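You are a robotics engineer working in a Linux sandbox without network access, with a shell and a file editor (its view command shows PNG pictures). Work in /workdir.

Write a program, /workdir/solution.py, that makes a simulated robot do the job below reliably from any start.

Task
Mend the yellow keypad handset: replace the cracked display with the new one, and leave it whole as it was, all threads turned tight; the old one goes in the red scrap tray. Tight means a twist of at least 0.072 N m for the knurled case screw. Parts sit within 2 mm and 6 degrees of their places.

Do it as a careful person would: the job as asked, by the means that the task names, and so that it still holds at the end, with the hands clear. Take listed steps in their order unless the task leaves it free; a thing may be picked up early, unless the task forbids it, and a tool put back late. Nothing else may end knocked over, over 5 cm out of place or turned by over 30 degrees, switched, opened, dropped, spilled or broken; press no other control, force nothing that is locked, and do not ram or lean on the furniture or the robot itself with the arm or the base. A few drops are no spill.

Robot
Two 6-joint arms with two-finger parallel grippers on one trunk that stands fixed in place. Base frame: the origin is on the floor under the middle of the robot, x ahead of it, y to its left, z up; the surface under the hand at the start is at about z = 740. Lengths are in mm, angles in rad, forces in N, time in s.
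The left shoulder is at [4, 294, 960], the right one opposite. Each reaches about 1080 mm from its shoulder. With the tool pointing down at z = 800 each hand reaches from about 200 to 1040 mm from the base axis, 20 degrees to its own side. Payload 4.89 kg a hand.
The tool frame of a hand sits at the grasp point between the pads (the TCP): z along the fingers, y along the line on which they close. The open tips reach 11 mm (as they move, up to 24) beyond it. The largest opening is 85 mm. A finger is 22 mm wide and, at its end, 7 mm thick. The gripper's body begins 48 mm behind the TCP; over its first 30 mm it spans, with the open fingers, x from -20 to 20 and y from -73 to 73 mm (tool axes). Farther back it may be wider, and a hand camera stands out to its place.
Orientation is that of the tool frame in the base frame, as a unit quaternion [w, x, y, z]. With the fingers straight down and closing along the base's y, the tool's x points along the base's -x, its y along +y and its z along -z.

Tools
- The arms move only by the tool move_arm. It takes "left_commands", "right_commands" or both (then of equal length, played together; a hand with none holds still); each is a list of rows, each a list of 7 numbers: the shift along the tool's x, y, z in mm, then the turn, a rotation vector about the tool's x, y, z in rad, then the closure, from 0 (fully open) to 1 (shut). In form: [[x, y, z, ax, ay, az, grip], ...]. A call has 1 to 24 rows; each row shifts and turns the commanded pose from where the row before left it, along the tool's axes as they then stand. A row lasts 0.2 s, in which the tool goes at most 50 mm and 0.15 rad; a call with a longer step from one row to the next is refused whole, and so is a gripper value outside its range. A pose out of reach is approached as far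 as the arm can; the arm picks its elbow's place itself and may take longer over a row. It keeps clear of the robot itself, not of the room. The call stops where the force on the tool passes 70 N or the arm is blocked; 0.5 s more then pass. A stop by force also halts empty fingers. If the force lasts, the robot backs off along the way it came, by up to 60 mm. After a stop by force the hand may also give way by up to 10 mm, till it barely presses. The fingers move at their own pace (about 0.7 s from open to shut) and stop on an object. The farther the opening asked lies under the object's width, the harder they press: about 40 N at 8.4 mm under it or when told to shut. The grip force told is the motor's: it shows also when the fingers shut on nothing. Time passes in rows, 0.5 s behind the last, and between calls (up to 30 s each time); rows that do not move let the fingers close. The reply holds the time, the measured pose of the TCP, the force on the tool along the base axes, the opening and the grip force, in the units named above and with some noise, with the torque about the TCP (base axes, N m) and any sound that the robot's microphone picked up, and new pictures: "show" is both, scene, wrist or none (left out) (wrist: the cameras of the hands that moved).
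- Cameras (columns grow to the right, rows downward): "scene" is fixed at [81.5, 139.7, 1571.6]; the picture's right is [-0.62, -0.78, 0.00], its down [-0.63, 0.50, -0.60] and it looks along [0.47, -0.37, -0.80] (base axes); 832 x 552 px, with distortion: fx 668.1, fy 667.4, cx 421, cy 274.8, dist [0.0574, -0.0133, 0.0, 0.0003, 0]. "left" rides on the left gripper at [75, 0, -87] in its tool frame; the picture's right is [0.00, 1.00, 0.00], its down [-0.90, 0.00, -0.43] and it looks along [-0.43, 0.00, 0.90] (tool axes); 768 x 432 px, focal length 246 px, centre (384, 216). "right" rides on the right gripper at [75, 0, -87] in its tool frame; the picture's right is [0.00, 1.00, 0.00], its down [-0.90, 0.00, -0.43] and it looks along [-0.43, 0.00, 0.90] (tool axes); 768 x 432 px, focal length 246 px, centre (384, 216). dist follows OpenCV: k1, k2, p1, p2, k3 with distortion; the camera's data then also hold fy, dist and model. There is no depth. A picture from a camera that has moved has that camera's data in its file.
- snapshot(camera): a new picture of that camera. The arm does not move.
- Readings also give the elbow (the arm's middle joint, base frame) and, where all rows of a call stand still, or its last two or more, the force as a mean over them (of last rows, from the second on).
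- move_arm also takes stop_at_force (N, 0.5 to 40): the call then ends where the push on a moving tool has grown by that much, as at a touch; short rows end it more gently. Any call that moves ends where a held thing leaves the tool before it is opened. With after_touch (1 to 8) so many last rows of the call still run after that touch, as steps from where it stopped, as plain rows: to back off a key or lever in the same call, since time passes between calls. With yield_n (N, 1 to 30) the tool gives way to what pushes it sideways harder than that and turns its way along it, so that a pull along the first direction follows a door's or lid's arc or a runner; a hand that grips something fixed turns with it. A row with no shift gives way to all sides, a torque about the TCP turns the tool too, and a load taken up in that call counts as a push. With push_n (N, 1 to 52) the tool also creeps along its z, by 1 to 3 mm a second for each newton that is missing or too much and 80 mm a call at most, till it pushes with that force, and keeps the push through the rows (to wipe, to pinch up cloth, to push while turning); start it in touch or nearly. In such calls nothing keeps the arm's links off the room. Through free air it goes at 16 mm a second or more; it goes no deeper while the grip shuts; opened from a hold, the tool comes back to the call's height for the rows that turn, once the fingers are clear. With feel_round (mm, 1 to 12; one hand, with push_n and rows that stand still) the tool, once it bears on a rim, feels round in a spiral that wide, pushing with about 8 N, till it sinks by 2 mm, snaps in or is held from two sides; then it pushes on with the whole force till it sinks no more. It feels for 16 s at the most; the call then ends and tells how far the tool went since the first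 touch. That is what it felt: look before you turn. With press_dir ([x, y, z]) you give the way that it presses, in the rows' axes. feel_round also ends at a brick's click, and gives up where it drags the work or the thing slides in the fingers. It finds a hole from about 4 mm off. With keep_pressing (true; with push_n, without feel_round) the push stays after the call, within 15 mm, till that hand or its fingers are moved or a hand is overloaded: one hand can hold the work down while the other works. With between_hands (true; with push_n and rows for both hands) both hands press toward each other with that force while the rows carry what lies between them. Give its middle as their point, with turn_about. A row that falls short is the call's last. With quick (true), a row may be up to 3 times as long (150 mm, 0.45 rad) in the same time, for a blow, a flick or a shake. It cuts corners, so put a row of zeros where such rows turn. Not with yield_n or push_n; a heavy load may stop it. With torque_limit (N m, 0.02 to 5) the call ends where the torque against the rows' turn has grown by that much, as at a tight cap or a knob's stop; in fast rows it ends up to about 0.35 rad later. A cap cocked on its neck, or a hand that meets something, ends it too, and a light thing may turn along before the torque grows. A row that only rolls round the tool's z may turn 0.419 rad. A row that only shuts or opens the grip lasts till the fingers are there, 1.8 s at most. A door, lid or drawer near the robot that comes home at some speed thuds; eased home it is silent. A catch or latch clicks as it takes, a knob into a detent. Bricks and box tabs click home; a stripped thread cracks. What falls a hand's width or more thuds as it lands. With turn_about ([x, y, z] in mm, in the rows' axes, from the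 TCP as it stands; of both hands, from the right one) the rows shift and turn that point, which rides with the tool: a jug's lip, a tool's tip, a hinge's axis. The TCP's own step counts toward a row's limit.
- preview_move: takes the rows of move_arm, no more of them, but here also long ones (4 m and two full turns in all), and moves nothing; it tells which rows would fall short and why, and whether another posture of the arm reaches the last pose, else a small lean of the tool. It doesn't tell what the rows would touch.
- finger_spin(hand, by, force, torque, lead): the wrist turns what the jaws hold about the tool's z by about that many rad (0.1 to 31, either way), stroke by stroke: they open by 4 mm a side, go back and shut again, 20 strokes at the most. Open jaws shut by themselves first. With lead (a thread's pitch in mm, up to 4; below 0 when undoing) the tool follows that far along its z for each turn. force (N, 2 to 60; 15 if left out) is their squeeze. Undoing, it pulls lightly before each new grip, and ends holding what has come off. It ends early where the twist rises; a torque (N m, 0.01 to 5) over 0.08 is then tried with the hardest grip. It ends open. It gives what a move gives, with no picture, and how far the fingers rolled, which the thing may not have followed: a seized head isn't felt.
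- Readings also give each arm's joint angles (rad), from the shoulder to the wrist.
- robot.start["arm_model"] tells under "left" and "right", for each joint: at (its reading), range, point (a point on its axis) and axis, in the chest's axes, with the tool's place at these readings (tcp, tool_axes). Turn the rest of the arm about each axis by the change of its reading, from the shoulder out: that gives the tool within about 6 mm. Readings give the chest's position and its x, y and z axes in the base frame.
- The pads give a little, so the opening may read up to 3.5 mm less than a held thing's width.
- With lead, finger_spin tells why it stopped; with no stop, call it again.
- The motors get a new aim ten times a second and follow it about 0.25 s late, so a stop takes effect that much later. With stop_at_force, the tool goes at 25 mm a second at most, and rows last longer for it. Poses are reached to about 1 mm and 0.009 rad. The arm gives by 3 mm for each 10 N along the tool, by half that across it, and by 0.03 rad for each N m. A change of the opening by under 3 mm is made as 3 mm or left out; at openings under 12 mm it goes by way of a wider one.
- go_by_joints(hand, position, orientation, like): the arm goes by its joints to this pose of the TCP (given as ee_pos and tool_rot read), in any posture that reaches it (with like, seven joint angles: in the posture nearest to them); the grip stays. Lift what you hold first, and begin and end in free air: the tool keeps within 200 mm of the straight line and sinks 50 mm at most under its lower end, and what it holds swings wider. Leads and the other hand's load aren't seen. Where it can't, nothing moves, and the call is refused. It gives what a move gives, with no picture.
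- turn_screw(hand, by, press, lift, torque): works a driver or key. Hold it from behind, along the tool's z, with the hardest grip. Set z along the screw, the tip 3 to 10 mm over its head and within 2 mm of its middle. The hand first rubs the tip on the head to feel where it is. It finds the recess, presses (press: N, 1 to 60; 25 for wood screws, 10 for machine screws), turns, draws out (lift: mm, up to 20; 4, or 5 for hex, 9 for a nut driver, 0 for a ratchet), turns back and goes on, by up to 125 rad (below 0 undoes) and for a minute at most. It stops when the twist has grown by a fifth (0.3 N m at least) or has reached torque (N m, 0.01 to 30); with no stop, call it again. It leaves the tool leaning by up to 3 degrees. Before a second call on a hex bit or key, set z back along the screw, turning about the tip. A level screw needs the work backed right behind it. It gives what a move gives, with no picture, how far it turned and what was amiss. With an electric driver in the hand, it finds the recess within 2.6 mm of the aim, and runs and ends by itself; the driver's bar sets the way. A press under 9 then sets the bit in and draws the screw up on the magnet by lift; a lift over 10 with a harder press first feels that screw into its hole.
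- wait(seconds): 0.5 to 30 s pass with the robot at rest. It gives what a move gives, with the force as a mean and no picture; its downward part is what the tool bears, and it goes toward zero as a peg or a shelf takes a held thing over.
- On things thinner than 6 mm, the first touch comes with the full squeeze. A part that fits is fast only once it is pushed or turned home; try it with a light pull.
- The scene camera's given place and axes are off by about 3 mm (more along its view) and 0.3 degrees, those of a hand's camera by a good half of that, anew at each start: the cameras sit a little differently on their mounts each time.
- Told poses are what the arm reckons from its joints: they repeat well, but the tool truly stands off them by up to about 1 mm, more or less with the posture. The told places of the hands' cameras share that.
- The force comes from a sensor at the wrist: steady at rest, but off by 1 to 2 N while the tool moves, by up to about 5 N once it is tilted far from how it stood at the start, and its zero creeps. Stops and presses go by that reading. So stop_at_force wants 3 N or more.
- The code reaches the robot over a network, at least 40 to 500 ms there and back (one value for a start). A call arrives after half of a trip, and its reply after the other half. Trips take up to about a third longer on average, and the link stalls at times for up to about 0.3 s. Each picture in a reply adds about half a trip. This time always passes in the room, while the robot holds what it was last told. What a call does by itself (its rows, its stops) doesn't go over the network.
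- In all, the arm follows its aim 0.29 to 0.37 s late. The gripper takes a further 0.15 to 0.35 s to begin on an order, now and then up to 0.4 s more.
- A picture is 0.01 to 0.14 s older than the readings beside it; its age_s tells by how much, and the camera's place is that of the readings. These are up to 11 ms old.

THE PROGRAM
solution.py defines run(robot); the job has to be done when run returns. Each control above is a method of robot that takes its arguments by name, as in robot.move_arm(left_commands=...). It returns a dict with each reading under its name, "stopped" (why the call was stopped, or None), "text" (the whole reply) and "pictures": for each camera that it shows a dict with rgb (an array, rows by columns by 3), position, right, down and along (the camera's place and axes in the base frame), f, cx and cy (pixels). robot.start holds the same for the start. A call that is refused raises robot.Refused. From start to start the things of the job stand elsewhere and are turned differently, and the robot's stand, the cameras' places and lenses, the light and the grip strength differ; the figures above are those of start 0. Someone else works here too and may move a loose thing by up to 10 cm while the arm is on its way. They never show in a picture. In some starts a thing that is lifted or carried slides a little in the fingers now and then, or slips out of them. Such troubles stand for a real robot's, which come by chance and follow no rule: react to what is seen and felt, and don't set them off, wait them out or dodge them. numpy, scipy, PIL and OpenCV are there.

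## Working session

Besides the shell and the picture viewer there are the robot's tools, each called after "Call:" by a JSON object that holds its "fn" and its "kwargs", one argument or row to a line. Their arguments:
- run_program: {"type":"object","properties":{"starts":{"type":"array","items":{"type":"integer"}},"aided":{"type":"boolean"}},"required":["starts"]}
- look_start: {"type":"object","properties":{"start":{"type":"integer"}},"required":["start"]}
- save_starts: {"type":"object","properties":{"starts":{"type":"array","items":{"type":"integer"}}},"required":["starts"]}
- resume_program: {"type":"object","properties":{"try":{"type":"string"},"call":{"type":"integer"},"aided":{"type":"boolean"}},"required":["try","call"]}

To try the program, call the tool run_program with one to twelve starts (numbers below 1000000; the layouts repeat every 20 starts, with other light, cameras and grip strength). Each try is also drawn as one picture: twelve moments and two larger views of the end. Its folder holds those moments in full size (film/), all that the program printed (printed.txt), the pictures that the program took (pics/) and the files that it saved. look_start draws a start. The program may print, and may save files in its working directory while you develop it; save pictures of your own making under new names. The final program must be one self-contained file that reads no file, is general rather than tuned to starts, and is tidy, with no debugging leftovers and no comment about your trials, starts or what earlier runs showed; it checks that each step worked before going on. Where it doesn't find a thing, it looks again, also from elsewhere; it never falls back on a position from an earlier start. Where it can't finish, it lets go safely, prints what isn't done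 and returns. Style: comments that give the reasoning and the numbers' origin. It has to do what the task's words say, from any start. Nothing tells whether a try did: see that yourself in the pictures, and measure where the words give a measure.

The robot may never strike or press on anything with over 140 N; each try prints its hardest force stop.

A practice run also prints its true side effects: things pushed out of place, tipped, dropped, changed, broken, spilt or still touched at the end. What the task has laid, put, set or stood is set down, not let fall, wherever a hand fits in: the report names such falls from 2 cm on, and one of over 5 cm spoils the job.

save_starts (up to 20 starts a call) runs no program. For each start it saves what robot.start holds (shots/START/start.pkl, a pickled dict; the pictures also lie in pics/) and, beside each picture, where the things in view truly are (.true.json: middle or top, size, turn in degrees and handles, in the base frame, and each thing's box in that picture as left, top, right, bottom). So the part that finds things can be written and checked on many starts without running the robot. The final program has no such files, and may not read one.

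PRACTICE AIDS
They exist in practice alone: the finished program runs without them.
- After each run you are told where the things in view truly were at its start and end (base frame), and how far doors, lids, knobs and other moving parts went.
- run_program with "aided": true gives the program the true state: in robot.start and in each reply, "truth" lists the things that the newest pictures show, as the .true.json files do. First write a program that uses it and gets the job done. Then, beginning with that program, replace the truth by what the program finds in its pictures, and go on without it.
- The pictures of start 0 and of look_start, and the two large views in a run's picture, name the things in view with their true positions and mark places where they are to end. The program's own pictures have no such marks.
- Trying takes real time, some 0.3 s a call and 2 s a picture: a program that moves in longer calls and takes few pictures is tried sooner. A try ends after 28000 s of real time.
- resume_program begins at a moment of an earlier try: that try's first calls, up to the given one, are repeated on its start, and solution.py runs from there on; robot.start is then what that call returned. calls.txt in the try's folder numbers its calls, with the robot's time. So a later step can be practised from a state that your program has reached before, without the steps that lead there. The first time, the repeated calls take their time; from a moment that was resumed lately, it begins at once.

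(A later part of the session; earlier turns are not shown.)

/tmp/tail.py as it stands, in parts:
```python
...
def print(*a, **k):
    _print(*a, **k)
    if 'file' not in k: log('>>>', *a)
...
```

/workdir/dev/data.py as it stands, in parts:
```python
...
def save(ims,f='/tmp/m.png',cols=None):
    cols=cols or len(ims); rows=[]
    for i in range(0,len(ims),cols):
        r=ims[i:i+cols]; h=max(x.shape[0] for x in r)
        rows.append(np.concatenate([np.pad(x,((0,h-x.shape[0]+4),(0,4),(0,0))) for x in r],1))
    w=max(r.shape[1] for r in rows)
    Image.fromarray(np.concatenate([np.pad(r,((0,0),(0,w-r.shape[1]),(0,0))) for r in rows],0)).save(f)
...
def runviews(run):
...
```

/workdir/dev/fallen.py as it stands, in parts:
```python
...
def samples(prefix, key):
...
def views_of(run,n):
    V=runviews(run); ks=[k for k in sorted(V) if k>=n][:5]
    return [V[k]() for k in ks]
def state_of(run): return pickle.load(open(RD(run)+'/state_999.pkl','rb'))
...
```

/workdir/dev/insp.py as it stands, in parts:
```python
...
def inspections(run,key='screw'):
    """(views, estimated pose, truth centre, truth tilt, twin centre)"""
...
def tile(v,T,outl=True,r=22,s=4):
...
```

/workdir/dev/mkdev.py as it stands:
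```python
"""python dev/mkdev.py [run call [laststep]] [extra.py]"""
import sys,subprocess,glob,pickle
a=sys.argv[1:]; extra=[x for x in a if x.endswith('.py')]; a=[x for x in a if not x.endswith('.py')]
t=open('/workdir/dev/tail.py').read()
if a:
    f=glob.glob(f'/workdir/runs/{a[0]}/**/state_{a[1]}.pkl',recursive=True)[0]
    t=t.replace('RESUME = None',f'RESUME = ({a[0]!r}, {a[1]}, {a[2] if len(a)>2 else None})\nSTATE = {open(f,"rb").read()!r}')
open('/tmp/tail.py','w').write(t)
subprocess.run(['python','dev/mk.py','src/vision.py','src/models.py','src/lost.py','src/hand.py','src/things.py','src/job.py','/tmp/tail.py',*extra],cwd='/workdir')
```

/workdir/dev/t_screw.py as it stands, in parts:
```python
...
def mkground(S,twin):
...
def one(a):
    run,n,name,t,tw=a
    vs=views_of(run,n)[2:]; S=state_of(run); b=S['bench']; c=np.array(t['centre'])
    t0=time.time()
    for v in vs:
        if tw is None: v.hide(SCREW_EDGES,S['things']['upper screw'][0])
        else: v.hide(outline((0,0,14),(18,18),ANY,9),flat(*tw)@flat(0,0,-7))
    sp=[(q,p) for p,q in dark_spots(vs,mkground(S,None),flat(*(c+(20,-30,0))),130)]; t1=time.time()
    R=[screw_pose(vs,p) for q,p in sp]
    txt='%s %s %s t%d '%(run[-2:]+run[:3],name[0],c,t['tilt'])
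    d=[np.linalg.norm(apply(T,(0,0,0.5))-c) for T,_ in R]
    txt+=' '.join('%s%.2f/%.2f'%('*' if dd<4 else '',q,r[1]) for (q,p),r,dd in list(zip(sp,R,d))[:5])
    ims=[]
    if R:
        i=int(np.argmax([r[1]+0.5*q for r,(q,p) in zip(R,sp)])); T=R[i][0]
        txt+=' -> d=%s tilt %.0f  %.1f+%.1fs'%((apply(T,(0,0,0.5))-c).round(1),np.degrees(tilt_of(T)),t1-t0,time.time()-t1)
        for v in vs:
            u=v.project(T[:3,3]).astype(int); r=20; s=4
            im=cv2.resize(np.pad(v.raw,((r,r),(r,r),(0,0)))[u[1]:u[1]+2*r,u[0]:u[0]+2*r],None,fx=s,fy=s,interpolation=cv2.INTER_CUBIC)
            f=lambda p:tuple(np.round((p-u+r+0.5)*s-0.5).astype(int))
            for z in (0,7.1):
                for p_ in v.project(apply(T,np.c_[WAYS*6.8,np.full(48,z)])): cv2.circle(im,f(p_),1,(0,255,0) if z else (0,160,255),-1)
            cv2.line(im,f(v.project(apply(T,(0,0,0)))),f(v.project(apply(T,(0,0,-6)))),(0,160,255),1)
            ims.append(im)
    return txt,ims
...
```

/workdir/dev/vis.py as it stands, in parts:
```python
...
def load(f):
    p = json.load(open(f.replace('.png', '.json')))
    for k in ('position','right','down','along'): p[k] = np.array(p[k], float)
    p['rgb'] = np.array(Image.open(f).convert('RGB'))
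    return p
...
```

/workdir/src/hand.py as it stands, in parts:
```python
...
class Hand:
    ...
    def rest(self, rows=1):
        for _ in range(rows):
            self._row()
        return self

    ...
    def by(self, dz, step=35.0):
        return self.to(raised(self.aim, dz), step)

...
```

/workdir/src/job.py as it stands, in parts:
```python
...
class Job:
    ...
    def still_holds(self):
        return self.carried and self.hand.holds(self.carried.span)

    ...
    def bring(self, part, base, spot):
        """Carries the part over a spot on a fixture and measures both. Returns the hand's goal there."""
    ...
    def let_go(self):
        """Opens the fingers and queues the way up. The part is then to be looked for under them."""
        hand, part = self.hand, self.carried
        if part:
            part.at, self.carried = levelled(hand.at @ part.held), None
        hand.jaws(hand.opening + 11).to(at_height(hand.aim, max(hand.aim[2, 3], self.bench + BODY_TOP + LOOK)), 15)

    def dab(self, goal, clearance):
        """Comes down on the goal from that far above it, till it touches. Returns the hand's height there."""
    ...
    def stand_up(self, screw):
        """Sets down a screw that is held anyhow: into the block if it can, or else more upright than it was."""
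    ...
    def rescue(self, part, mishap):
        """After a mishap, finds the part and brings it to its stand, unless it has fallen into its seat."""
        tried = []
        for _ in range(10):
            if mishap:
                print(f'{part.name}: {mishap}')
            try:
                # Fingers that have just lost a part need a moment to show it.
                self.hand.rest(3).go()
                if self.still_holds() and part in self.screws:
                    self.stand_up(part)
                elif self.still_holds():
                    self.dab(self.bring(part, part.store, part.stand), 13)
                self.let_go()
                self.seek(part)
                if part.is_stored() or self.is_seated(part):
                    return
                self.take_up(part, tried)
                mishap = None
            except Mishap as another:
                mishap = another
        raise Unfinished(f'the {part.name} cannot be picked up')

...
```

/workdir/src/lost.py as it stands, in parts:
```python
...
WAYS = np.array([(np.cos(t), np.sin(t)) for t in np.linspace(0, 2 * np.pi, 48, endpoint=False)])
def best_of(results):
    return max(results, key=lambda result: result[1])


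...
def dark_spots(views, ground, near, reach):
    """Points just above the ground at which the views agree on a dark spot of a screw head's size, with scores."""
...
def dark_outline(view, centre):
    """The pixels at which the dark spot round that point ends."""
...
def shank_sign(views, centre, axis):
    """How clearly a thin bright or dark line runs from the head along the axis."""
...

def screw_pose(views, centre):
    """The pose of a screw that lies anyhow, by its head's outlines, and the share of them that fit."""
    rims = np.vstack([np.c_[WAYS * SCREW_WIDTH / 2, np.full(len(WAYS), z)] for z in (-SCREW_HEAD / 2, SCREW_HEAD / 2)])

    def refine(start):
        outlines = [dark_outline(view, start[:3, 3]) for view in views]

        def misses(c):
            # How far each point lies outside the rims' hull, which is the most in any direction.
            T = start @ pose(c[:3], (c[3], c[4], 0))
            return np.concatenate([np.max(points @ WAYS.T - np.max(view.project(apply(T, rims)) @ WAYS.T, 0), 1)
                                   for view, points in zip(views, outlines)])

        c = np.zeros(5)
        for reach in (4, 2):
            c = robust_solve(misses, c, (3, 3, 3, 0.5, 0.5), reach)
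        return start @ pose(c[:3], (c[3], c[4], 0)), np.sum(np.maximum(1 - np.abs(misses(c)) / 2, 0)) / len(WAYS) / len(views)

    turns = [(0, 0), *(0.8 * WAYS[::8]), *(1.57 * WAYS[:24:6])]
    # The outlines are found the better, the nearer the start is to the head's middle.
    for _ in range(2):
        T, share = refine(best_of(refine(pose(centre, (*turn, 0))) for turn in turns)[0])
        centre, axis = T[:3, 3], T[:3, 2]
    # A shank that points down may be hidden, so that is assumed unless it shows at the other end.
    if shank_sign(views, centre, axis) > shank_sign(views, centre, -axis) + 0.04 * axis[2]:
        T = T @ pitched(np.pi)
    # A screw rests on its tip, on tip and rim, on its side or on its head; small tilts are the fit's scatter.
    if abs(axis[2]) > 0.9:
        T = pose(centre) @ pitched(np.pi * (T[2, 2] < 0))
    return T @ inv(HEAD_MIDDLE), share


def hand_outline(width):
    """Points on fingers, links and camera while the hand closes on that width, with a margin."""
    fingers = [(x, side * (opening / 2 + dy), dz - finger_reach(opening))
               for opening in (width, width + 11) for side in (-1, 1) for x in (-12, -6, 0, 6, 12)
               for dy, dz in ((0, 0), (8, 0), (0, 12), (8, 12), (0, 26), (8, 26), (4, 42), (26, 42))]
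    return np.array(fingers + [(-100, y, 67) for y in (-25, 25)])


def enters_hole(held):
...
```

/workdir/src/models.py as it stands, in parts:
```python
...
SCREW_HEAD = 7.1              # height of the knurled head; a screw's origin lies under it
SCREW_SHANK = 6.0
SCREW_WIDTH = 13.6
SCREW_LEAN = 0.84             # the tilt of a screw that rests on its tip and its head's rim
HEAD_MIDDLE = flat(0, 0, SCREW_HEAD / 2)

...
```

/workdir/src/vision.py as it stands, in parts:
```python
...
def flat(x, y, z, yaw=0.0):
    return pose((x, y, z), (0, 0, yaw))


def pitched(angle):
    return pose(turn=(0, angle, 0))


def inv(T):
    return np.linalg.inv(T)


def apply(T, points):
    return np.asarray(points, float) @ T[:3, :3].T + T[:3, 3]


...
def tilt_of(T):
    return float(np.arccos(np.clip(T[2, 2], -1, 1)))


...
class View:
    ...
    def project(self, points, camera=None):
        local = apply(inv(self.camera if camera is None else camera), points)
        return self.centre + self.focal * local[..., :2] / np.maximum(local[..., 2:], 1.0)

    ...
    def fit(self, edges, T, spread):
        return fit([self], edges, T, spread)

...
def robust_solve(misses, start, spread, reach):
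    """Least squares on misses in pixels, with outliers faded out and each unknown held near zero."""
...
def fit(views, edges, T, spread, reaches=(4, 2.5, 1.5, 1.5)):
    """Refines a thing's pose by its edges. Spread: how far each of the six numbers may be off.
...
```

View /tmp/m.png

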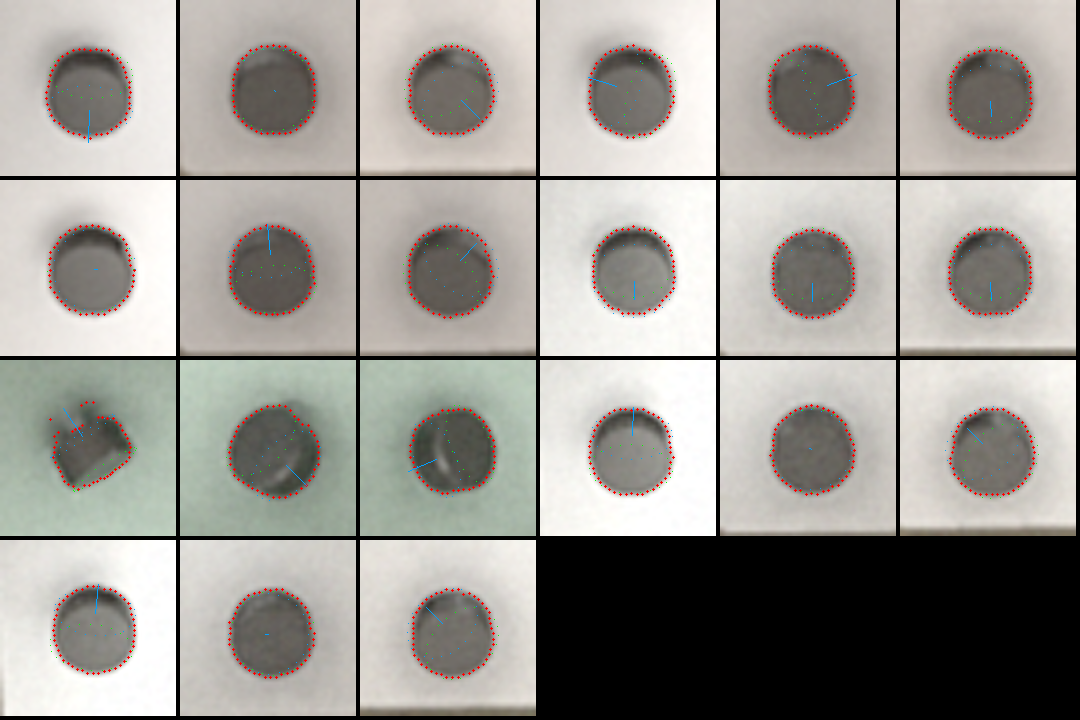

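```bash
cd /workdir/dev; cat > t_shape.py <<'E'
from insp import *
from scipy.optimize import least_squares
import pickle
runs=[f'054_start{n}' for n in (72,73,74,75)]
D=[]
for run in runs:
    V=runviews(run)
    for _,ks,T,c,tilt,tw in inspections(run):
        if np.linalg.norm(apply(T,(0,0,.5))-c)>6: continue
        vs=[V[k]() for k in ks]
        h=(T@HEAD_MIDDLE)[:3,3]
        if tilt in (0,180):
            out=[dark_outline(v,h) for v in vs]
            def misses(x):
                r,hh,ch=x[3:]
                rims=np.vstack([np.c_[WAYS*rr,np.full(48,z)] for rr,z in ((r-ch,-hh),(r,-hh+ch),(r,hh-ch),(r-ch,hh))])
                return np.concatenate([np.max(p@WAYS.T-np.max(v.project(rims+h+x[:3])@WAYS.T,0),1) for v,p in zip(vs,out)])
            m0=least_squares(lambda x:misses(np.r_[x,6.8,3.55,0]),np.zeros(3),loss='cauchy',f_scale=.5)
            m=least_squares(lambda x:misses(np.r_[x,0]),[0,0,0,6.8,3.55],loss='cauchy',f_scale=.5)
            print(run,ks[0],c,tilt,round(np.degrees(tilt_of(T))),'fixed',(h+m0.x)[2].round(1),np.median(np.abs(m0.fun)).round(2),'free',(h+m.x[:3])[2].round(1),m.x[3:].round(2),np.median(np.abs(m.fun)).round(2))
E
python t_shape.py
```

```text
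054_start72 261 [ 428. -251.  747.] 180.0 180 fixed 743.8 0.46 free 743.5 [6.89 2.37] 0.28
054_start72 267 [ 428. -251.  747.] 180.0 180 fixed 743.8 0.31 free 743.7 [6.91 2.54] 0.21
054_start72 341 [ 439. -380.  753.] 0.0 153 fixed 754.6 0.41 free 755.5 [6.58 2.84] 0.18
054_start72 379 [ 446. -379.  753.] 0.0 54 fixed 754.9 0.44 free 755.6 [6.59 2.93] 0.17
054_start72 396 [459. -22. 752.] 0.0 0 fixed 753.5 0.43 free 754.1 [6.76 2.7 ] 0.18
054_start72 422 [ 446. -379.  753.] 0.0 28 fixed 754.8 0.46 free 755.7 [6.59 2.85] 0.17
054_start73 59 [ 579. -304.  747.] 0.0 0 fixed 748.4 0.34 free 748.7 [6.66 3.13] 0.16
054_start73 65 [ 579. -304.  747.] 0.0 0 fixed 748.7 0.29 free 748.8 [6.93 2.75] 0.19
054_start73 87 [ 535. -340.  753.] 0.0 0 fixed 754.6 0.36 free 755.2 [6.67 2.84] 0.15
054_start73 393 [ 535. -381.  753.] 0.0 0 fixed 754.6 0.37 free 755.2 [6.68 2.86] 0.16
054_start74 120 [ 640. -340.  753.] 0.0 0 fixed 755.3 0.31 free 755.7 [6.76 2.87] 0.14
054_start74 143 [ 641. -339.  753.] 0.0 0 fixed 755.4 0.32 free 755.8 [6.74 2.92] 0.11
054_start74 293 [ 640. -380.  753.] 0.0 0 fixed 755.4 0.37 free 755.8 [6.77 2.74] 0.2
054_start75 182 [ 585. -380.  753.] 0.0 26 fixed 755.5 0.42 free 756.4 [6.61 2.81] 0.14
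054_start75 228 [ 585. -379.  753.] 0.0 28 fixed 755.5 0.48 free 756.2 [6.6  2.93] 0.17
```

```bash
cd /workdir/dev; cat fallen.py; cat > ds_screw.py <<'E'
"""cache of screw sightings: (tag, views, head centre guess, true centre, true tilt)"""
from insp import *
from fallen import samples, views_of, state_of
from t_screw import mkground
import pickle
def small(v):
    v.light=None; return v
D=[]
for run in [f'054_start{n}' for n in (72,73,74,75)]:
    V=runviews(run)
    for _,ks,T,c,tilt,tw in inspections(run):
        if np.linalg.norm(apply(T,(0,0,.5))-c)>6: continue
        D.append((f'{run}:{ks[0]}',[small(V[k]()) for k in ks],(T@HEAD_MIDDLE)[:3,3],c,tilt))
for pre in ('051','052'):
    for run,n,name,t in samples(pre,'screw'):
        vs=views_of(run,n)[2:]; S=state_of(run); c=np.array(t['centre'],float)
        sp=[p for p,q in dark_spots(vs,mkground(S,None),flat(*(c+(20,-30,0))),130) if np.linalg.norm(p-c)<8]
        if sp: D.append((f'{run}:{n}',[small(v) for v in vs],sp[0],c,t['tilt']))
for d in D:
    for v in d[1]: v.rgb=v.rgb.astype(np.float16); v.free=v.free.astype(np.uint8)
pickle.dump(D,open('/tmp/screws.pkl','wb')); print(len(D),[d[4] for d in D])
E
python ds_screw.py; ls -la /tmp/screws.pkl
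```

```text
import sys; sys.path.insert(0,'/workdir/dev')
from data import *
from models import *
np.set_printoptions(suppress=True,precision=2,linewidth=200)
def samples(prefix, key):
    out=[]
    for d in sorted(glob.glob(f'/workdir/runs/{prefix}_*')):
        run=d.split('/')[-1]
        for l in open(d+'/printed.txt'):
            m=re.match(r'FALLEN (.*?) (\d+) (\{.*\}) H',l)
            if m and key in m.group(1):
                t=eval(m.group(3))
                if 'screw' in key and (t['centre'][2]==778 or t['centre'][2]<700): continue
                out.append((run,int(m.group(2)),m.group(1),t))
    return out
def views_of(run,n):
    V=runviews(run); ks=[k for k in sorted(V) if k>=n][:5]
    return [V[k]() for k in ks]
def state_of(run): return pickle.load(open(RD(run)+'/state_999.pkl','rb'))
if __name__=='__main__':
    ims=[]
    for run,n,name,t in samples('051','screw'):
        print(run,n,name,t['centre'],t['tilt'])
        for v in views_of(run,n):
            u=v.project(np.array(t['centre'])).astype(int); r=28
            im=np.pad(v.raw,((r,r),(r,r),(0,0)))[u[1]:u[1]+2*r,u[0]:u[0]+2*r]
            ims.append(cv2.resize(im,None,fx=3,fy=3,interpolation=cv2.INTER_CUBIC))
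    save(ims,cols=10)
56 [180.0, 180.0, 90.0, 48.0, 48.0, 0.0, 48.0, 0.0, 0.0, 0.0, 90.0, 0.0, 0.0, 0.0, 0.0, 90.0, 48.0, 0.0, 0.0, 0.0, 90.0, 90.0, 48.0, 48.0, 90.0, 90.0, 47.0, 48.0, 0.0, 0.0, 90, 180, 48, 0, 11, 90, 90, 0, 48, 0, 90, 180, 90, 0, 90, 90, 90, 90, 90, 90, 90, 90, 180, 90, 0, 0]
-rw-r--r-- 1 agent agent 557523254 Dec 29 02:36 /tmp/screws.pkl
```

```bash
cd /workdir/dev; cat > t_shape2.py <<'E'
from insp import *
from scipy.optimize import least_squares
import pickle
D=pickle.load(open('/tmp/screws.pkl','rb'))
for d in D:
    for v in d[1]: v.rgb=v.rgb.astype(np.float32); v.free=v.free.astype(np.float32)
def rimsof(r,hh,ch): return np.vstack([np.c_[WAYS*rr,np.full(48,z)] for rr,z in ((r-ch,-hh),(r,-hh+ch),(r,hh-ch),(r-ch,hh))])
def miss(vs,out,T,rims): return np.concatenate([np.max(p@WAYS.T-np.max(v.project(apply(T,rims))@WAYS.T,0),1) for v,p in zip(vs,out)])
def P_(c,yaw,tilt): return flat(*c,yaw)@pitched(tilt)
S=[]
for tag,vs,h,c,tilt in D:
    T,_=screw_pose(vs,h); h=(T@HEAD_MIDDLE)[:3,3]
    out=[dark_outline(v,h) for v in vs]; t=np.radians(tilt); R=rimsof(6.8,3.3,0.5)
    best=min((least_squares(lambda x:miss(vs,out,P_(x[:3],x[3],t),R),np.r_[h,y],loss='cauchy',f_scale=.5) for y in (np.arange(6)*1.05 if 5<tilt<175 else [0])),key=lambda m:m.cost)
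    S.append((tag,vs,out,best.x,t))
import itertools
for r,hh,ch in [(6.8,3.55,0),(6.7,2.9,0),(6.8,3.1,0),(6.7,3.1,0),(6.8,3.3,.5),(6.8,3.55,1),(6.8,3.3,1),(6.8,3.55,1.5),(6.9,3.55,1.5),(6.8,3.2,.7),(6.9,3.3,1)]:
    R=rimsof(r,hh,ch); C={}
    for tag,vs,out,x0,t in S:
        m=least_squares(lambda x:miss(vs,out,P_(x[:3],x[3],t),R),x0,loss='cauchy',f_scale=.5,max_nfev=8)
        C.setdefault(int(round(np.degrees(t)/45)*45),[]).append(np.median(np.abs(m.fun)))
    print(r,hh,ch,{k:round(float(np.mean(v)),3) for k,v in sorted(C.items())},flush=True)
E
time python t_shape2.py
```

```text
6.8 3.55 0 {0: 0.358, 45: 0.437, 90: 0.385, 180: 0.392}
6.7 2.9 0 {0: 0.227, 45: 0.248, 90: 0.439, 180: 0.411}
6.8 3.1 0 {0: 0.275, 45: 0.321, 90: 0.366, 180: 0.344}
6.7 3.1 0 {0: 0.228, 45: 0.259, 90: 0.36, 180: 0.373}
6.8 3.3 0.5 {0: 0.23, 45: 0.26, 90: 0.357, 180: 0.354}
6.8 3.55 1 {0: 0.235, 45: 0.228, 90: 0.351, 180: 0.396}
6.8 3.3 1 {0: 0.272, 45: 0.284, 90: 0.459, 180: 0.491}
6.8 3.55 1.5 {0: 0.324, 45: 0.34, 90: 0.481, 180: 0.599}
6.9 3.55 1.5 {0: 0.278, 45: 0.304, 90: 0.471, 180: 0.479}
6.8 3.2 0.7 {0: 0.24, 45: 0.252, 90: 0.447, 180: 0.412}
6.9 3.3 1 {0: 0.245, 45: 0.282, 90: 0.471, 180: 0.384}
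real	0m18.467s
user	0m17.839s
sys	0m0.724s
```

```bash
cd /workdir; python - <<'E'
s=open('src/lost.py').read()
old=s[s.index("def screw_pose("):s.index("def hand_outline(")]
new='''def screw_pose(views, centre):
    """The pose of a screw that lies anyhow, by its head's outlines, and the share of them that fit."""
    rims = np.vstack([np.c_[WAYS * (SCREW_WIDTH / 2 - inward), np.full(len(WAYS), side * (SCREW_HEAD / 2 - down))]
                      for side in (-1, 1) for inward, down in ((SCREW_BEVEL, 0), (0, SCREW_BEVEL))])

    def refine(tilt, yaw, freedom):
        def posed(c):
            return flat(*(centre + c[:3]), yaw + c[3]) @ pitched(tilt + c[4])

        def misses(c):
            # How far each point lies outside the rims' hull, which is the most in any direction.
            return np.concatenate([np.max(points @ WAYS.T - np.max(view.project(apply(posed(c), rims)) @ WAYS.T, 0), 1)
                                   for view, points in zip(views, outlines)])

        c = np.zeros(5)
        for reach in (4, 2):
            c = robust_solve(misses, c, (3, 3, 3, 0.5, freedom), reach)
        return posed(c), np.sum(np.maximum(1 - np.abs(misses(c)) / 2, 0)) / len(WAYS) / len(views)

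    # On level ground a screw rests on its tip or head, on tip and rim, or on its side.
    rests = [(0, 0), *((SCREW_LEAN, yaw) for yaw in range(6)), *((np.pi / 2, yaw) for yaw in range(3))]
    # The outlines are found the better, the nearer the start is to the head's middle.
    for _ in range(2):
        outlines = [dark_outline(view, centre) for view in views]
        T, share = best_of(refine(*rest, 0.001) for rest in rests)
        centre = T[:3, 3]
    # Any other tilt needs something to lean on, so it has to fit clearly better.
    other, more = best_of(refine(*rest, 0.5) for rest in rests[1:])
    screw_pose.dbg = (tilt_of(T), share, tilt_of(other), more)
    if more > share + 0.04:
        T, share = other, more
    # A shank that points down may be hidden, so that is assumed unless it shows at the other end.
    axis = T[:3, 2]
    screw_pose.dbg += (shank_sign(views, centre, axis), shank_sign(views, centre, -axis))
    if shank_sign(views, centre, axis) > shank_sign(views, centre, -axis) + 0.04 * axis[2]:
        T = T @ pitched(np.pi)
    return T @ inv(HEAD_MIDDLE), share


'''
open('src/lost.py','w').write(s.replace(old,new))
s=open('src/models.py').read()
s=s.replace("SCREW_WIDTH = 13.6\n","SCREW_WIDTH = 13.6\nSCREW_BEVEL = 0.8\n")
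open('src/models.py','w').write(s)
E
cd dev; cat > t_pose2.py <<'E'
from insp import *
import pickle,time
D=pickle.load(open('/tmp/screws.pkl','rb'))
ims=[]
for tag,vs,h,c,tilt in sorted(D,key=lambda d:d[4]):
    for v in vs: v.rgb=v.rgb.astype(np.float32); v.free=v.free.astype(np.float32)
    t0=time.time(); T,q=screw_pose(vs,h); e=np.degrees(tilt_of(T))
    g=getattr(screw_pose,'dbg',(0,)*6)
    print('%-18s t%3d -> %3.0f %s q=%.2f d=%s rest %.0f/%.3f free %.0f/%.3f shank %.3f %.3f  %.2fs'%(tag,tilt,e,'!!' if abs(e-tilt)>12 else '  ',q,(apply(T,(0,0,.5))-c).round(1),np.degrees(g[0]),g[1],np.degrees(g[2]),g[3],g[4],g[5],time.time()-t0))
    if abs(e-tilt)>12 or tilt==180: ims+=[tile(v,T,False) for v in vs]
if ims: save(ims,cols=6)
E
python t_pose2.py
```

```text
054_start72:341    t  0 ->   0    q=0.85 d=[ 0.5  0.1 -0.6] rest 0/0.853 free 13/0.855 shank 0.001 0.023  0.29s
054_start72:379    t  0 ->   0    q=0.86 d=[-0.3  0.2 -0.5] rest 0/0.856 free 11/0.852 shank 0.004 0.022  0.28s
054_start72:396    t  0 ->   0    q=0.87 d=[ 0.6 -0.4 -1. ] rest 0/0.867 free 3/0.863 shank 0.002 0.016  0.28s
054_start72:422    t  0 ->   0    q=0.85 d=[ 0.4 -0.5 -0.5] rest 0/0.850 free 13/0.848 shank 0.001 0.026  0.28s
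054_start73:59     t  0 ->   0    q=0.88 d=[ 0.3  0.3 -1.2] rest 0/0.880 free 2/0.886 shank 0.010 0.010  0.26s
054_start73:65     t  0 ->   0    q=0.84 d=[ 0.5  0.1 -1.1] rest 0/0.843 free 1/0.842 shank 0.001 0.014  0.29s
054_start73:87     t  0 ->   0    q=0.89 d=[ 0.3  0.  -0.9] rest 0/0.886 free 6/0.878 shank 0.001 0.011  0.29s
054_start73:393    t  0 ->   0    q=0.90 d=[ 0.2  0.6 -0.9] rest 0/0.901 free 7/0.895 shank 0.002 0.021  0.27s
054_start74:120    t  0 ->   0    q=0.92 d=[ 0.6  0.1 -0.3] rest 0/0.916 free 3/0.914 shank 0.002 0.026  0.27s
054_start74:143    t  0 ->   0    q=0.94 d=[ 0.7 -0.1 -0.3] rest 0/0.937 free 2/0.937 shank 0.002 0.017  0.28s
054_start74:293    t  0 ->   0    q=0.86 d=[ 0.8  0.6 -0.3] rest 0/0.857 free 7/0.853 shank 0.003 0.042  0.28s
054_start75:182    t  0 ->   0    q=0.86 d=[0.7 0.2 0.3] rest 0/0.859 free 13/0.875 shank 0.002 0.024  0.29s
054_start75:228    t  0 ->   0    q=0.87 d=[ 0.9 -0.3  0.1] rest 0/0.868 free 11/0.862 shank 0.003 0.012  0.28s
051_start66:35     t  0 ->   0    q=0.80 d=[ 0.4  0.1 -0.3] rest 0/0.803 free 3/0.804 shank 0.002 0.024  0.29s
051_start71:63     t  0 ->   0    q=0.73 d=[ 0.2  0.1 -0.4] rest 0/0.727 free 0/0.728 shank 0.003 0.012  0.28s
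052_start60:65     t  0 ->   0    q=0.79 d=[1.4 0.  0.8] rest 0/0.787 free 4/0.786 shank 0.001 0.006  0.29s
052_start62:68     t  0 ->   0    q=0.72 d=[ 0.6 -0.2 -0.2] rest 0/0.723 free 1/0.722 shank 0.001 0.019  0.29s
052_start71:36     t  0 ->   0    q=0.76 d=[-0.1 -0.1 -0.3] rest 0/0.762 free 3/0.765 shank 0.001 0.013  0.30s
052_start71:65     t  0 ->   0    q=0.85 d=[ 0.4  0.1 -0.2] rest 0/0.847 free 3/0.847 shank 0.001 0.007  0.31s
051_start66:63     t 11 ->   0    q=0.74 d=[ 0.9  0.  -0.1] rest 0/0.744 free 10/0.750 shank 0.002 0.014  0.27s
054_start75:144    t 47 ->  48    q=0.84 d=[0.1 0.4 0.4] rest 48/0.840 free 44/0.859 shank 0.033 0.070  0.29s
054_start72:303    t 48 ->  48    q=0.85 d=[ 0.3  0.2 -0.1] rest 48/0.849 free 47/0.850 shank 0.023 0.037  0.29s
054_start72:319    t 48 ->  48    q=0.84 d=[-0.  -0.4 -0.2] rest 48/0.843 free 46/0.849 shank 0.024 0.030  0.29s
054_start72:358    t 48 ->  48    q=0.81 d=[ 0.2 -0.5 -0.2] rest 48/0.805 free 47/0.812 shank 0.028 0.015  0.28s
054_start74:97     t 48 ->  48    q=0.85 d=[ 0.2  0.4 -0. ] rest 48/0.853 free 45/0.864 shank 0.020 0.048  0.29s
054_start75:56     t 48 ->  48    q=0.84 d=[-0.2  0.4  0.5] rest 48/0.836 free 47/0.840 shank 0.012 0.068  0.30s
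054_start75:94     t 48 ->  48    q=0.84 d=[0.1 0.  0.7] rest 48/0.838 free 47/0.842 shank 0.028 0.038  0.28s
054_start75:160    t 48 ->  48    q=0.82 d=[1.  0.4 0.9] rest 48/0.821 free 44/0.833 shank 0.032 0.084  0.27s
051_start65:65     t 48 ->  48    q=0.84 d=[-0.3 -0.3  0.7] rest 48/0.840 free 48/0.840 shank 0.016 0.017  0.30s
052_start60:36     t 48 ->  48    q=0.77 d=[ 1.1 -0.3  1.5] rest 48/0.772 free 48/0.772 shank 0.018 0.022  0.28s
054_start72:286    t 90 ->  90    q=0.77 d=[-0.2  0.1 -0.2] rest 90/0.767 free 91/0.772 shank 0.025 0.265  0.29s
054_start72:439    t 90 ->  90    q=0.76 d=[ 0.2 -0.8 -0. ] rest 90/0.758 free 90/0.758 shank 0.023 0.291  0.29s
054_start74:81     t 90 ->  90    q=0.81 d=[-0.6  0.4  0.2] rest 90/0.814 free 92/0.825 shank 0.033 0.283  0.29s
054_start75:34     t 90 ->  90    q=0.79 d=[0.5 0.3 0.1] rest 90/0.793 free 87/0.816 shank 0.209 0.036  0.29s
054_start75:40     t 90 ->  90    q=0.78 d=[0.5 0.4 0.2] rest 90/0.779 free 89/0.781 shank 0.328 0.055  0.31s
054_start75:112    t 90 ->  90    q=0.81 d=[0.7 0.3 0.5] rest 90/0.811 free 89/0.814 shank 0.028 0.385  0.29s
054_start75:128    t 90 ->  90    q=0.83 d=[0.6 0.6 0.4] rest 90/0.827 free 90/0.828 shank 0.028 0.394  0.29s
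051_start62:63     t 90 ->  90    q=0.78 d=[0.2 0.2 0.2] rest 90/0.780 free 88/0.790 shank 0.415 0.016  0.31s
051_start69:63     t 90 ->  90    q=0.77 d=[-0.3  0.3 -0.1] rest 90/0.771 free 92/0.775 shank 0.236 0.009  0.29s
051_start70:63     t 90 ->  90    q=0.76 d=[-0.5  0.4 -0.1] rest 90/0.758 free 91/0.759 shank 0.017 0.291  0.29s
052_start61:36     t 90 ->  90    q=0.80 d=[-0.3 -0.2  0.3] rest 90/0.804 free 92/0.811 shank 0.238 0.009  0.30s
052_start62:39     t 90 ->  90    q=0.74 d=[ 0.6 -0.3  0.2] rest 90/0.745 free 90/0.745 shank 0.024 0.361  0.29s
052_start63:36     t 90 ->  90    q=0.74 d=[-0.8 -0.1 -0.6] rest 90/0.744 free 94/0.766 shank 0.014 0.286  0.27s
052_start66:36     t 90 ->  90    q=0.80 d=[0.5 0.2 0.3] rest 90/0.802 free 90/0.802 shank 0.399 0.034  0.28s
052_start66:65     t 90 ->  90    q=0.73 d=[0.2 0.3 0.2] rest 90/0.728 free 94/0.735 shank 0.463 0.012  0.29s
052_start67:36     t 90 ->  90    q=0.62 d=[-0.7 -0.4 -0.2] rest 90/0.623 free 93/0.626 shank 0.194 0.000  0.30s
052_start67:65     t 90 ->  90    q=0.74 d=[-0.6 -0.8 -0.7] rest 90/0.739 free 90/0.739 shank 0.022 0.355  0.29s
052_start68:36     t 90 ->  90    q=0.62 d=[ 0.5 -0.5  0.3] rest 90/0.618 free 85/0.599 shank 0.010 0.307  0.29s
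052_start68:65     t 90 ->  90    q=0.65 d=[0.3 0.1 0.2] rest 90/0.647 free 89/0.648 shank 0.409 0.000  0.29s
052_start69:36     t 90 ->  90    q=0.80 d=[-0.1  0.  -0.5] rest 90/0.801 free 93/0.808 shank 0.355 0.037  0.29s
052_start70:39     t 90 ->  90    q=0.71 d=[-0.2  0.5 -0.2] rest 90/0.714 free 91/0.715 shank 0.392 0.029  0.29s
054_start72:261    t180 -> 180    q=0.65 d=[-0.4 -0.6 -0.3] rest 0/0.655 free 9/0.649 shank 0.463 0.016  0.29s
054_start72:267    t180 -> 180    q=0.73 d=[-0.3 -0.6 -0.2] rest 0/0.735 free 9/0.716 shank 0.534 0.017  0.29s
051_start63:35     t180 -> 180    q=0.73 d=[ 0.1 -0.4 -0.4] rest 0/0.726 free 7/0.723 shank 0.435 0.005  0.29s
052_start61:65     t180 -> 180    q=0.52 d=[-0.1  0.6  0.5] rest 0/0.518 free 6/0.514 shank 0.433 0.001  0.29s
052_start69:65     t180 -> 180    q=0.63 d=[-0.2 -0.5 -0. ] rest 0/0.632 free 5/0.631 shank 0.410 0.024  0.30s
```

```bash
cd /workdir; python - <<'E'
s=open('src/lost.py').read()
s=s.replace("    screw_pose.dbg = (tilt_of(T), share, tilt_of(other), more)\n","")
s=s.replace("    screw_pose.dbg += (shank_sign(views, centre, axis), shank_sign(views, centre, -axis))\n","")
s=s.replace("""    # A shank that points down may be hidden, so that is assumed unless it shows at the other end.
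""","""    # A shank that points down may be hidden, so that is assumed unless it shows at the other end,
    # where it gives 0.2 or more against the 0.03 of the head's bare face.
""").replace("+ 0.04 * axis[2]:","+ 0.12 * axis[2]:")
open('src/lost.py','w').write(s)
E
cd dev; sed -i "s|'%s%.2f/%.2f'%('\*' if dd<4 else '',q,r\[1\])|'%s%.2f'%('*' if dd<4 else '',0.82*r[1]+0.41*q)|; s|list(zip(sp,R,d))\[:5\]|sorted(zip(sp,R,d),key=lambda e:-0.82*e[1][1]-0.41*e[0][0])[:4]|" t_screw.py; python t_screw.py 051 052
```

```text
62051 l [ 599. -350.  747.] t180 0.68 0.62 0.52 0.50 -> d=[-43.9  89.5   0.6] tilt 90  0.3+2.9s
62051 u [ 555. -261.  747.] t90 *0.97 *0.96 0.69 0.68 -> d=[0.2 0.2 0.2] tilt 90  0.3+2.9s
63051 l [ 565. -310.  747.] t180 *0.90 *0.84 0.55 0.54 -> d=[ 0.1 -0.4 -0.4] tilt 180  0.3+2.9s
65051 u [ 630. -291.  745.] t48 *1.01 *1.00 0.64 0.63 -> d=[-0.3 -0.3  0.7] tilt 48  0.3+2.9s
66051 l [ 539. -445.  759.] t0 *0.96 *0.92 0.53 0.52 -> d=[ 0.4  0.1 -0.3] tilt 0  0.2+2.9s
66051 u [ 636. -364.  747.] t11 *0.86 *0.83 0.65 0.64 -> d=[ 0.9  0.  -0.1] tilt 0  0.3+2.8s
69051 u [ 652. -299.  747.] t90 *0.94 *0.93 0.60 0.56 -> d=[-0.3  0.3 -0.1] tilt 90  0.3+2.9s
70051 u [ 608. -339.  747.] t90 *0.94 *0.93 0.62 0.60 -> d=[-0.5  0.4 -0.1] tilt 90  0.3+2.9s
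71051 u [ 566. -331.  747.] t0 *0.81 *0.81 0.54 0.50 -> d=[ 0.2  0.1 -0.4] tilt 0  0.3+2.7s
60052 l [ 445. -326.  757.] t48 *0.96 *0.94 0.53 0.52 -> d=[ 1.1 -0.3  1.4] tilt 48  0.2+2.8s
60052 u [ 479. -303.  747.] t0 *0.93 *0.91 0.63 0.55 -> d=[1.4 0.  0.8] tilt 0  0.2+2.9s
61052 l [ 630. -328.  747.] t90 *0.98 *0.97 0.54 0.52 -> d=[-0.3 -0.2  0.3] tilt 90  0.3+2.8s
61052 u [ 735. -365.  747.] t180 *0.66 *0.63 0.57 0.56 -> d=[-0.1  0.6  0.5] tilt 180  0.2+2.8s
62052 l [ 557. -334.  747.] t90 *0.94 *0.92 0.56 0.56 -> d=[ 0.6 -0.3  0.2] tilt 90  0.3+2.9s
62052 u [ 669. -321.  747.] t0 *0.83 *0.82 0.59 0.56 -> d=[ 0.6 -0.2 -0.2] tilt 0  0.3+2.9s
63052 l [ 563. -299.  747.] t90 *0.93 *0.92 0.57 0.52 -> d=[-0.8 -0.1 -0.6] tilt 90  0.3+2.9s
63052 u [ 673. -210.  774.] t107 0.57 0.56 0.52 0.52 -> d=[ -3.7 -14.4  -5.2] tilt 48  0.3+2.9s
66052 l [ 544. -444.  759.] t90 *0.96 *0.95 0.53 0.51 -> d=[0.5 0.2 0.3] tilt 90  0.2+2.9s
66052 u [ 629. -397.  747.] t90 *0.91 *0.90 0.62 0.61 -> d=[0.2 0.3 0.3] tilt 90  0.3+2.9s
67052 l [ 726. -315.  747.] t90 *0.80 *0.78 0.67 0.57 -> d=[-0.7 -0.4 -0.2] tilt 90  0.2+2.6s
67052 u [ 615. -316.  747.] t90 *0.93 *0.92 0.58 0.57 -> d=[-0.6 -0.8 -0.7] tilt 90  0.3+2.9s
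68052 l [ 652. -339.  747.] t90 *0.79 *0.78 0.61 0.59 -> d=[ 0.5 -0.5  0.3] tilt 90  0.2+2.9s
68052 u [ 583. -315.  747.] t90 *0.82 *0.77 0.56 0.54 -> d=[0.3 0.1 0.2] tilt 90  0.3+2.9s
69052 l [ 543. -351.  759.] t90 *0.96 *0.95 0.52 0.52 -> d=[-0.1  0.  -0.5] tilt 90  0.2+2.7s
69052 u [ 667. -235.  780.] t180 *0.74 *0.71 0.65 0.55 -> d=[-0.2 -0.6 -0.1] tilt 180  0.3+2.9s
70052 l [ 572. -281.  780.] t90 *0.91 *0.87 0.57 0.56 -> d=[-0.2  0.5 -0.2] tilt 90  0.3+2.9s
71052 l [ 573. -215.  780.] t0 *0.91 *0.86 0.64 0.56 -> d=[-0.1 -0.1 -0.3] tilt 0  0.3+2.9s
71052 u [ 571. -310.  747.] t0 *0.98 *0.95 0.56 0.56 -> d=[ 0.4  0.1 -0.2] tilt 0  0.3+3.0s
```

```bash
cd /workdir; grep -n "cracked display: the fingers missed" -B14 -A6 runs/054_start74/debug.txt | cut -c1-260
```

```text
320-#194 t=443.9 _move<inspect<seek n=10 [758.30 -232.20 812.20 | -2 2 -1571] F=[0.2, 0.2, 0.1] Tz=-0.03 w=85.1 ff=0.1 q7=1.648 
321-#195 PIC look<inspect<seek<rescue<move
322-      truth: new display 611,-93,754 y-5 t0; lay retainer 783,-97,755 y-5 t0; keypad 756,-95,761 y-5 t0;  front cover 774,3,755 y-5 t0; d case screw 641,-380,753 y55 t0; d case screw 641,-339,753 y153 t0; cked display 755,-210,764 y0 t0; handset body 735,-
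323-#196 t=446.4 _move<inspect<seek n=6 [758.10 -232.30 812.30 | -2 -0 2] F=[0.4, 0.0, 0.1] Tz=-0.01 w=85.1 ff=0.0 q7=0.077 
324-#197 PIC look<inspect<seek<rescue<move
325-      truth: new display 611,-93,754 y-5 t0; lay retainer 783,-97,755 y-5 t0; keypad 756,-95,761 y-5 t0; iece capsule 830,-101,759 y-5 t0;  front cover 774,3,755 y-5 t0; d case screw 641,-380,753 y55 t0; d case screw 641,-339,753 y153 t0; cked display 755,
326-   inspect cracked display [ 755.23 -208.34  762.48   -0.09   -0.      0.01] tilt 0.08975526663264329 0.8076923076923077
327-#198 t=449.9 _move<take_up<rescue<move n=1 [758.20 -232.40 832.30 | -2 -2 0] F=[0.0, -0.2, -0.3] Tz=-0.02 w=85.1 ff=0.2 q7=0.077 
328-   options 2
329-#199 PREVIEW 'every row is in reach'
330-   take_up 1.7811730325619237 [ 766.75 -205.88  788.44   -0.09    0.34   -0.01] 44 [ -2.05  -0.06 -28.44  -0.    -0.35   0.  ]
331-#200 t=452.8 _move<grasp<take_up<rescue n=6 [766.60 -206.00 813.50 | -95 346 -12] F=[0.3, 0.0, 0.0] Tz=-0.01 w=55.2 ff=0.0 q7=0.148 
332-#201 t=455.8 _move<lower<land<grasp n=10 [766.30 -205.80 788.20 | -95 346 -12] F=[0.3, -0.2, -0.3] Tz=-0.04 w=55.2 ff=0.1 q7=0.148 
333-#202 t=457.3 _move<grasp<take_up<rescue n=1 [766.60 -203.50 789.40 | -86 344 -8] F=[0.29, 3.17, 0.76] Tz=-0.04 w=36.1 ff=2.8 q7=0.143 
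334:>>> cracked display: the fingers missed it
335-#203 t=458.8 _move<rescue<move<scrap_old_display n=3 [766.60 -203.50 789.30 | -86 344 -8] F=[0.12, 5.16, 1.85] Tz=-0.06 w=36.1 ff=3.2 q7=0.143 
336-#204 t=463.7 _move<inspect<seek n=13 [755.00 -208.80 812.10 | -2 -4 1569] F=[0.4, -0.3, -0.5] Tz=-0.02 w=85.1 ff=0.0 q7=-1.461 
337-#205 PIC look<inspect<seek<rescue<move
338-      truth: new display 611,-93,754 y-5 t0; lay retainer 783,-97,755 y-5 t0; keypad 756,-95,761 y-5 t0; iece capsule 830,-101,759 y-5 t0;  front cover 774,3,755 y-5 t0; d case screw 641,-380,753 y55 t0; d case screw 641,-339,753 y153 t0; cked display 755,
339-#206 t=467.0 _move<inspect<seek n=10 [755.20 -208.70 811.90 | -7 0 -1568] F=[-0.1, -0.3, 0.0] Tz=-0.01 w=85.1 ff=0.1 q7=1.677 
340-#207 PIC look<inspect<seek<rescue<move
```

```bash
cd /workdir/dev; cat > /tmp/v.py <<'E'
from fallen import *
ims=[]
for run,n,name,t in samples('051_start62','screw')[:1]+samples('052_start63','screw')[1:]+samples('052_start61','screw')[1:]:
    pass
for pre,i in (('051',None),('052',None)):
    for run,n,name,t in samples(pre,'screw'):
        if (run,name) in (('051_start62','lower screw'),('052_start63','upper screw'),('052_start61','upper screw')):
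            for v in views_of(run,n)[2:]:
                u=v.project(np.array(t['centre'])).astype(int); r=45
                im=np.pad(v.raw,((r,r),(r,r),(0,0)))[u[1]:u[1]+2*r,u[0]:u[0]+2*r]
                ims.append(cv2.resize(im,None,fx=3,fy=3,interpolation=cv2.INTER_CUBIC))
save(ims,cols=3)
E
cp /tmp/v.py v_tmp.py; python v_tmp.py
```

```text
(no output)
```

View /tmp/m.png

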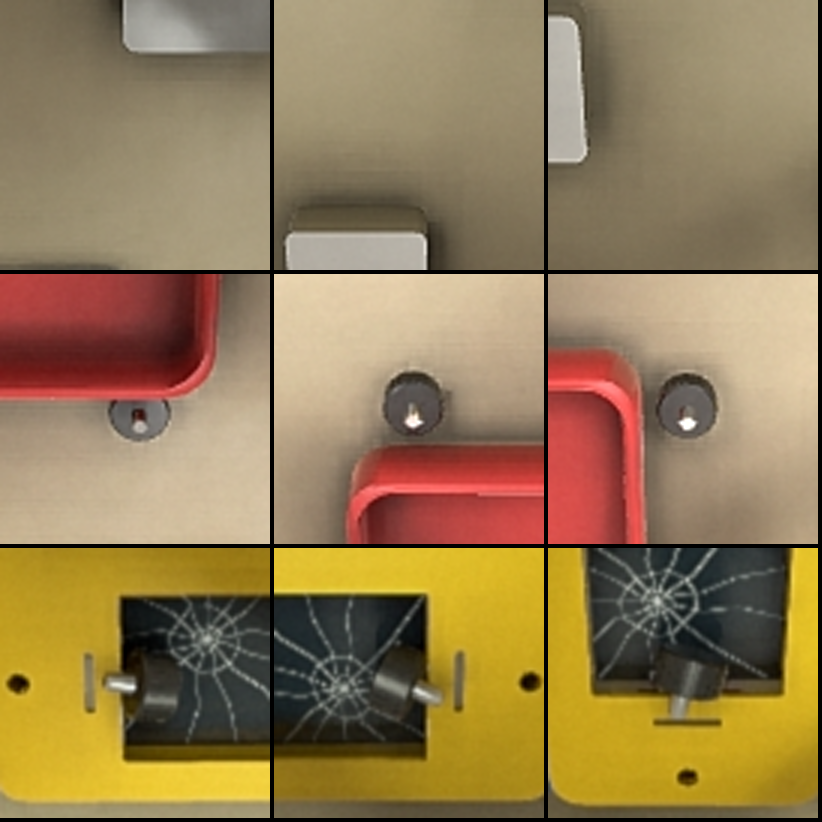

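```bash
cd /workdir; rm dev/v_tmp.py; python - <<'E'
s=open('src/job.py').read()
old="""                if self.still_holds() and part in self.screws:
                    self.stand_up(part)
                elif self.still_holds():
                    self.dab(self.bring(part, part.store, part.stand), 13)
                self.let_go()
"""
new="""                if self.still_holds():
                    if part in self.screws:
                        self.stand_up(part)
                    else:
                        self.dab(self.bring(part, part.store, part.stand), 13)
                    # A fingertip may bear on the loose fixture, and would drag it along as it opens.
                    self.hand.by(1.6).rest()
                self.let_go()
"""
assert old in s
open('src/job.py','w').write(s.replace(old,new))
E
sed -i "s/^DROP_P = .*/DROP_P = {'screw': 0.55, 'other': 0.0}/" dev/x_inject.py; python dev/mkdev.py dev/x_inject.py
```

```text
(no output)
```

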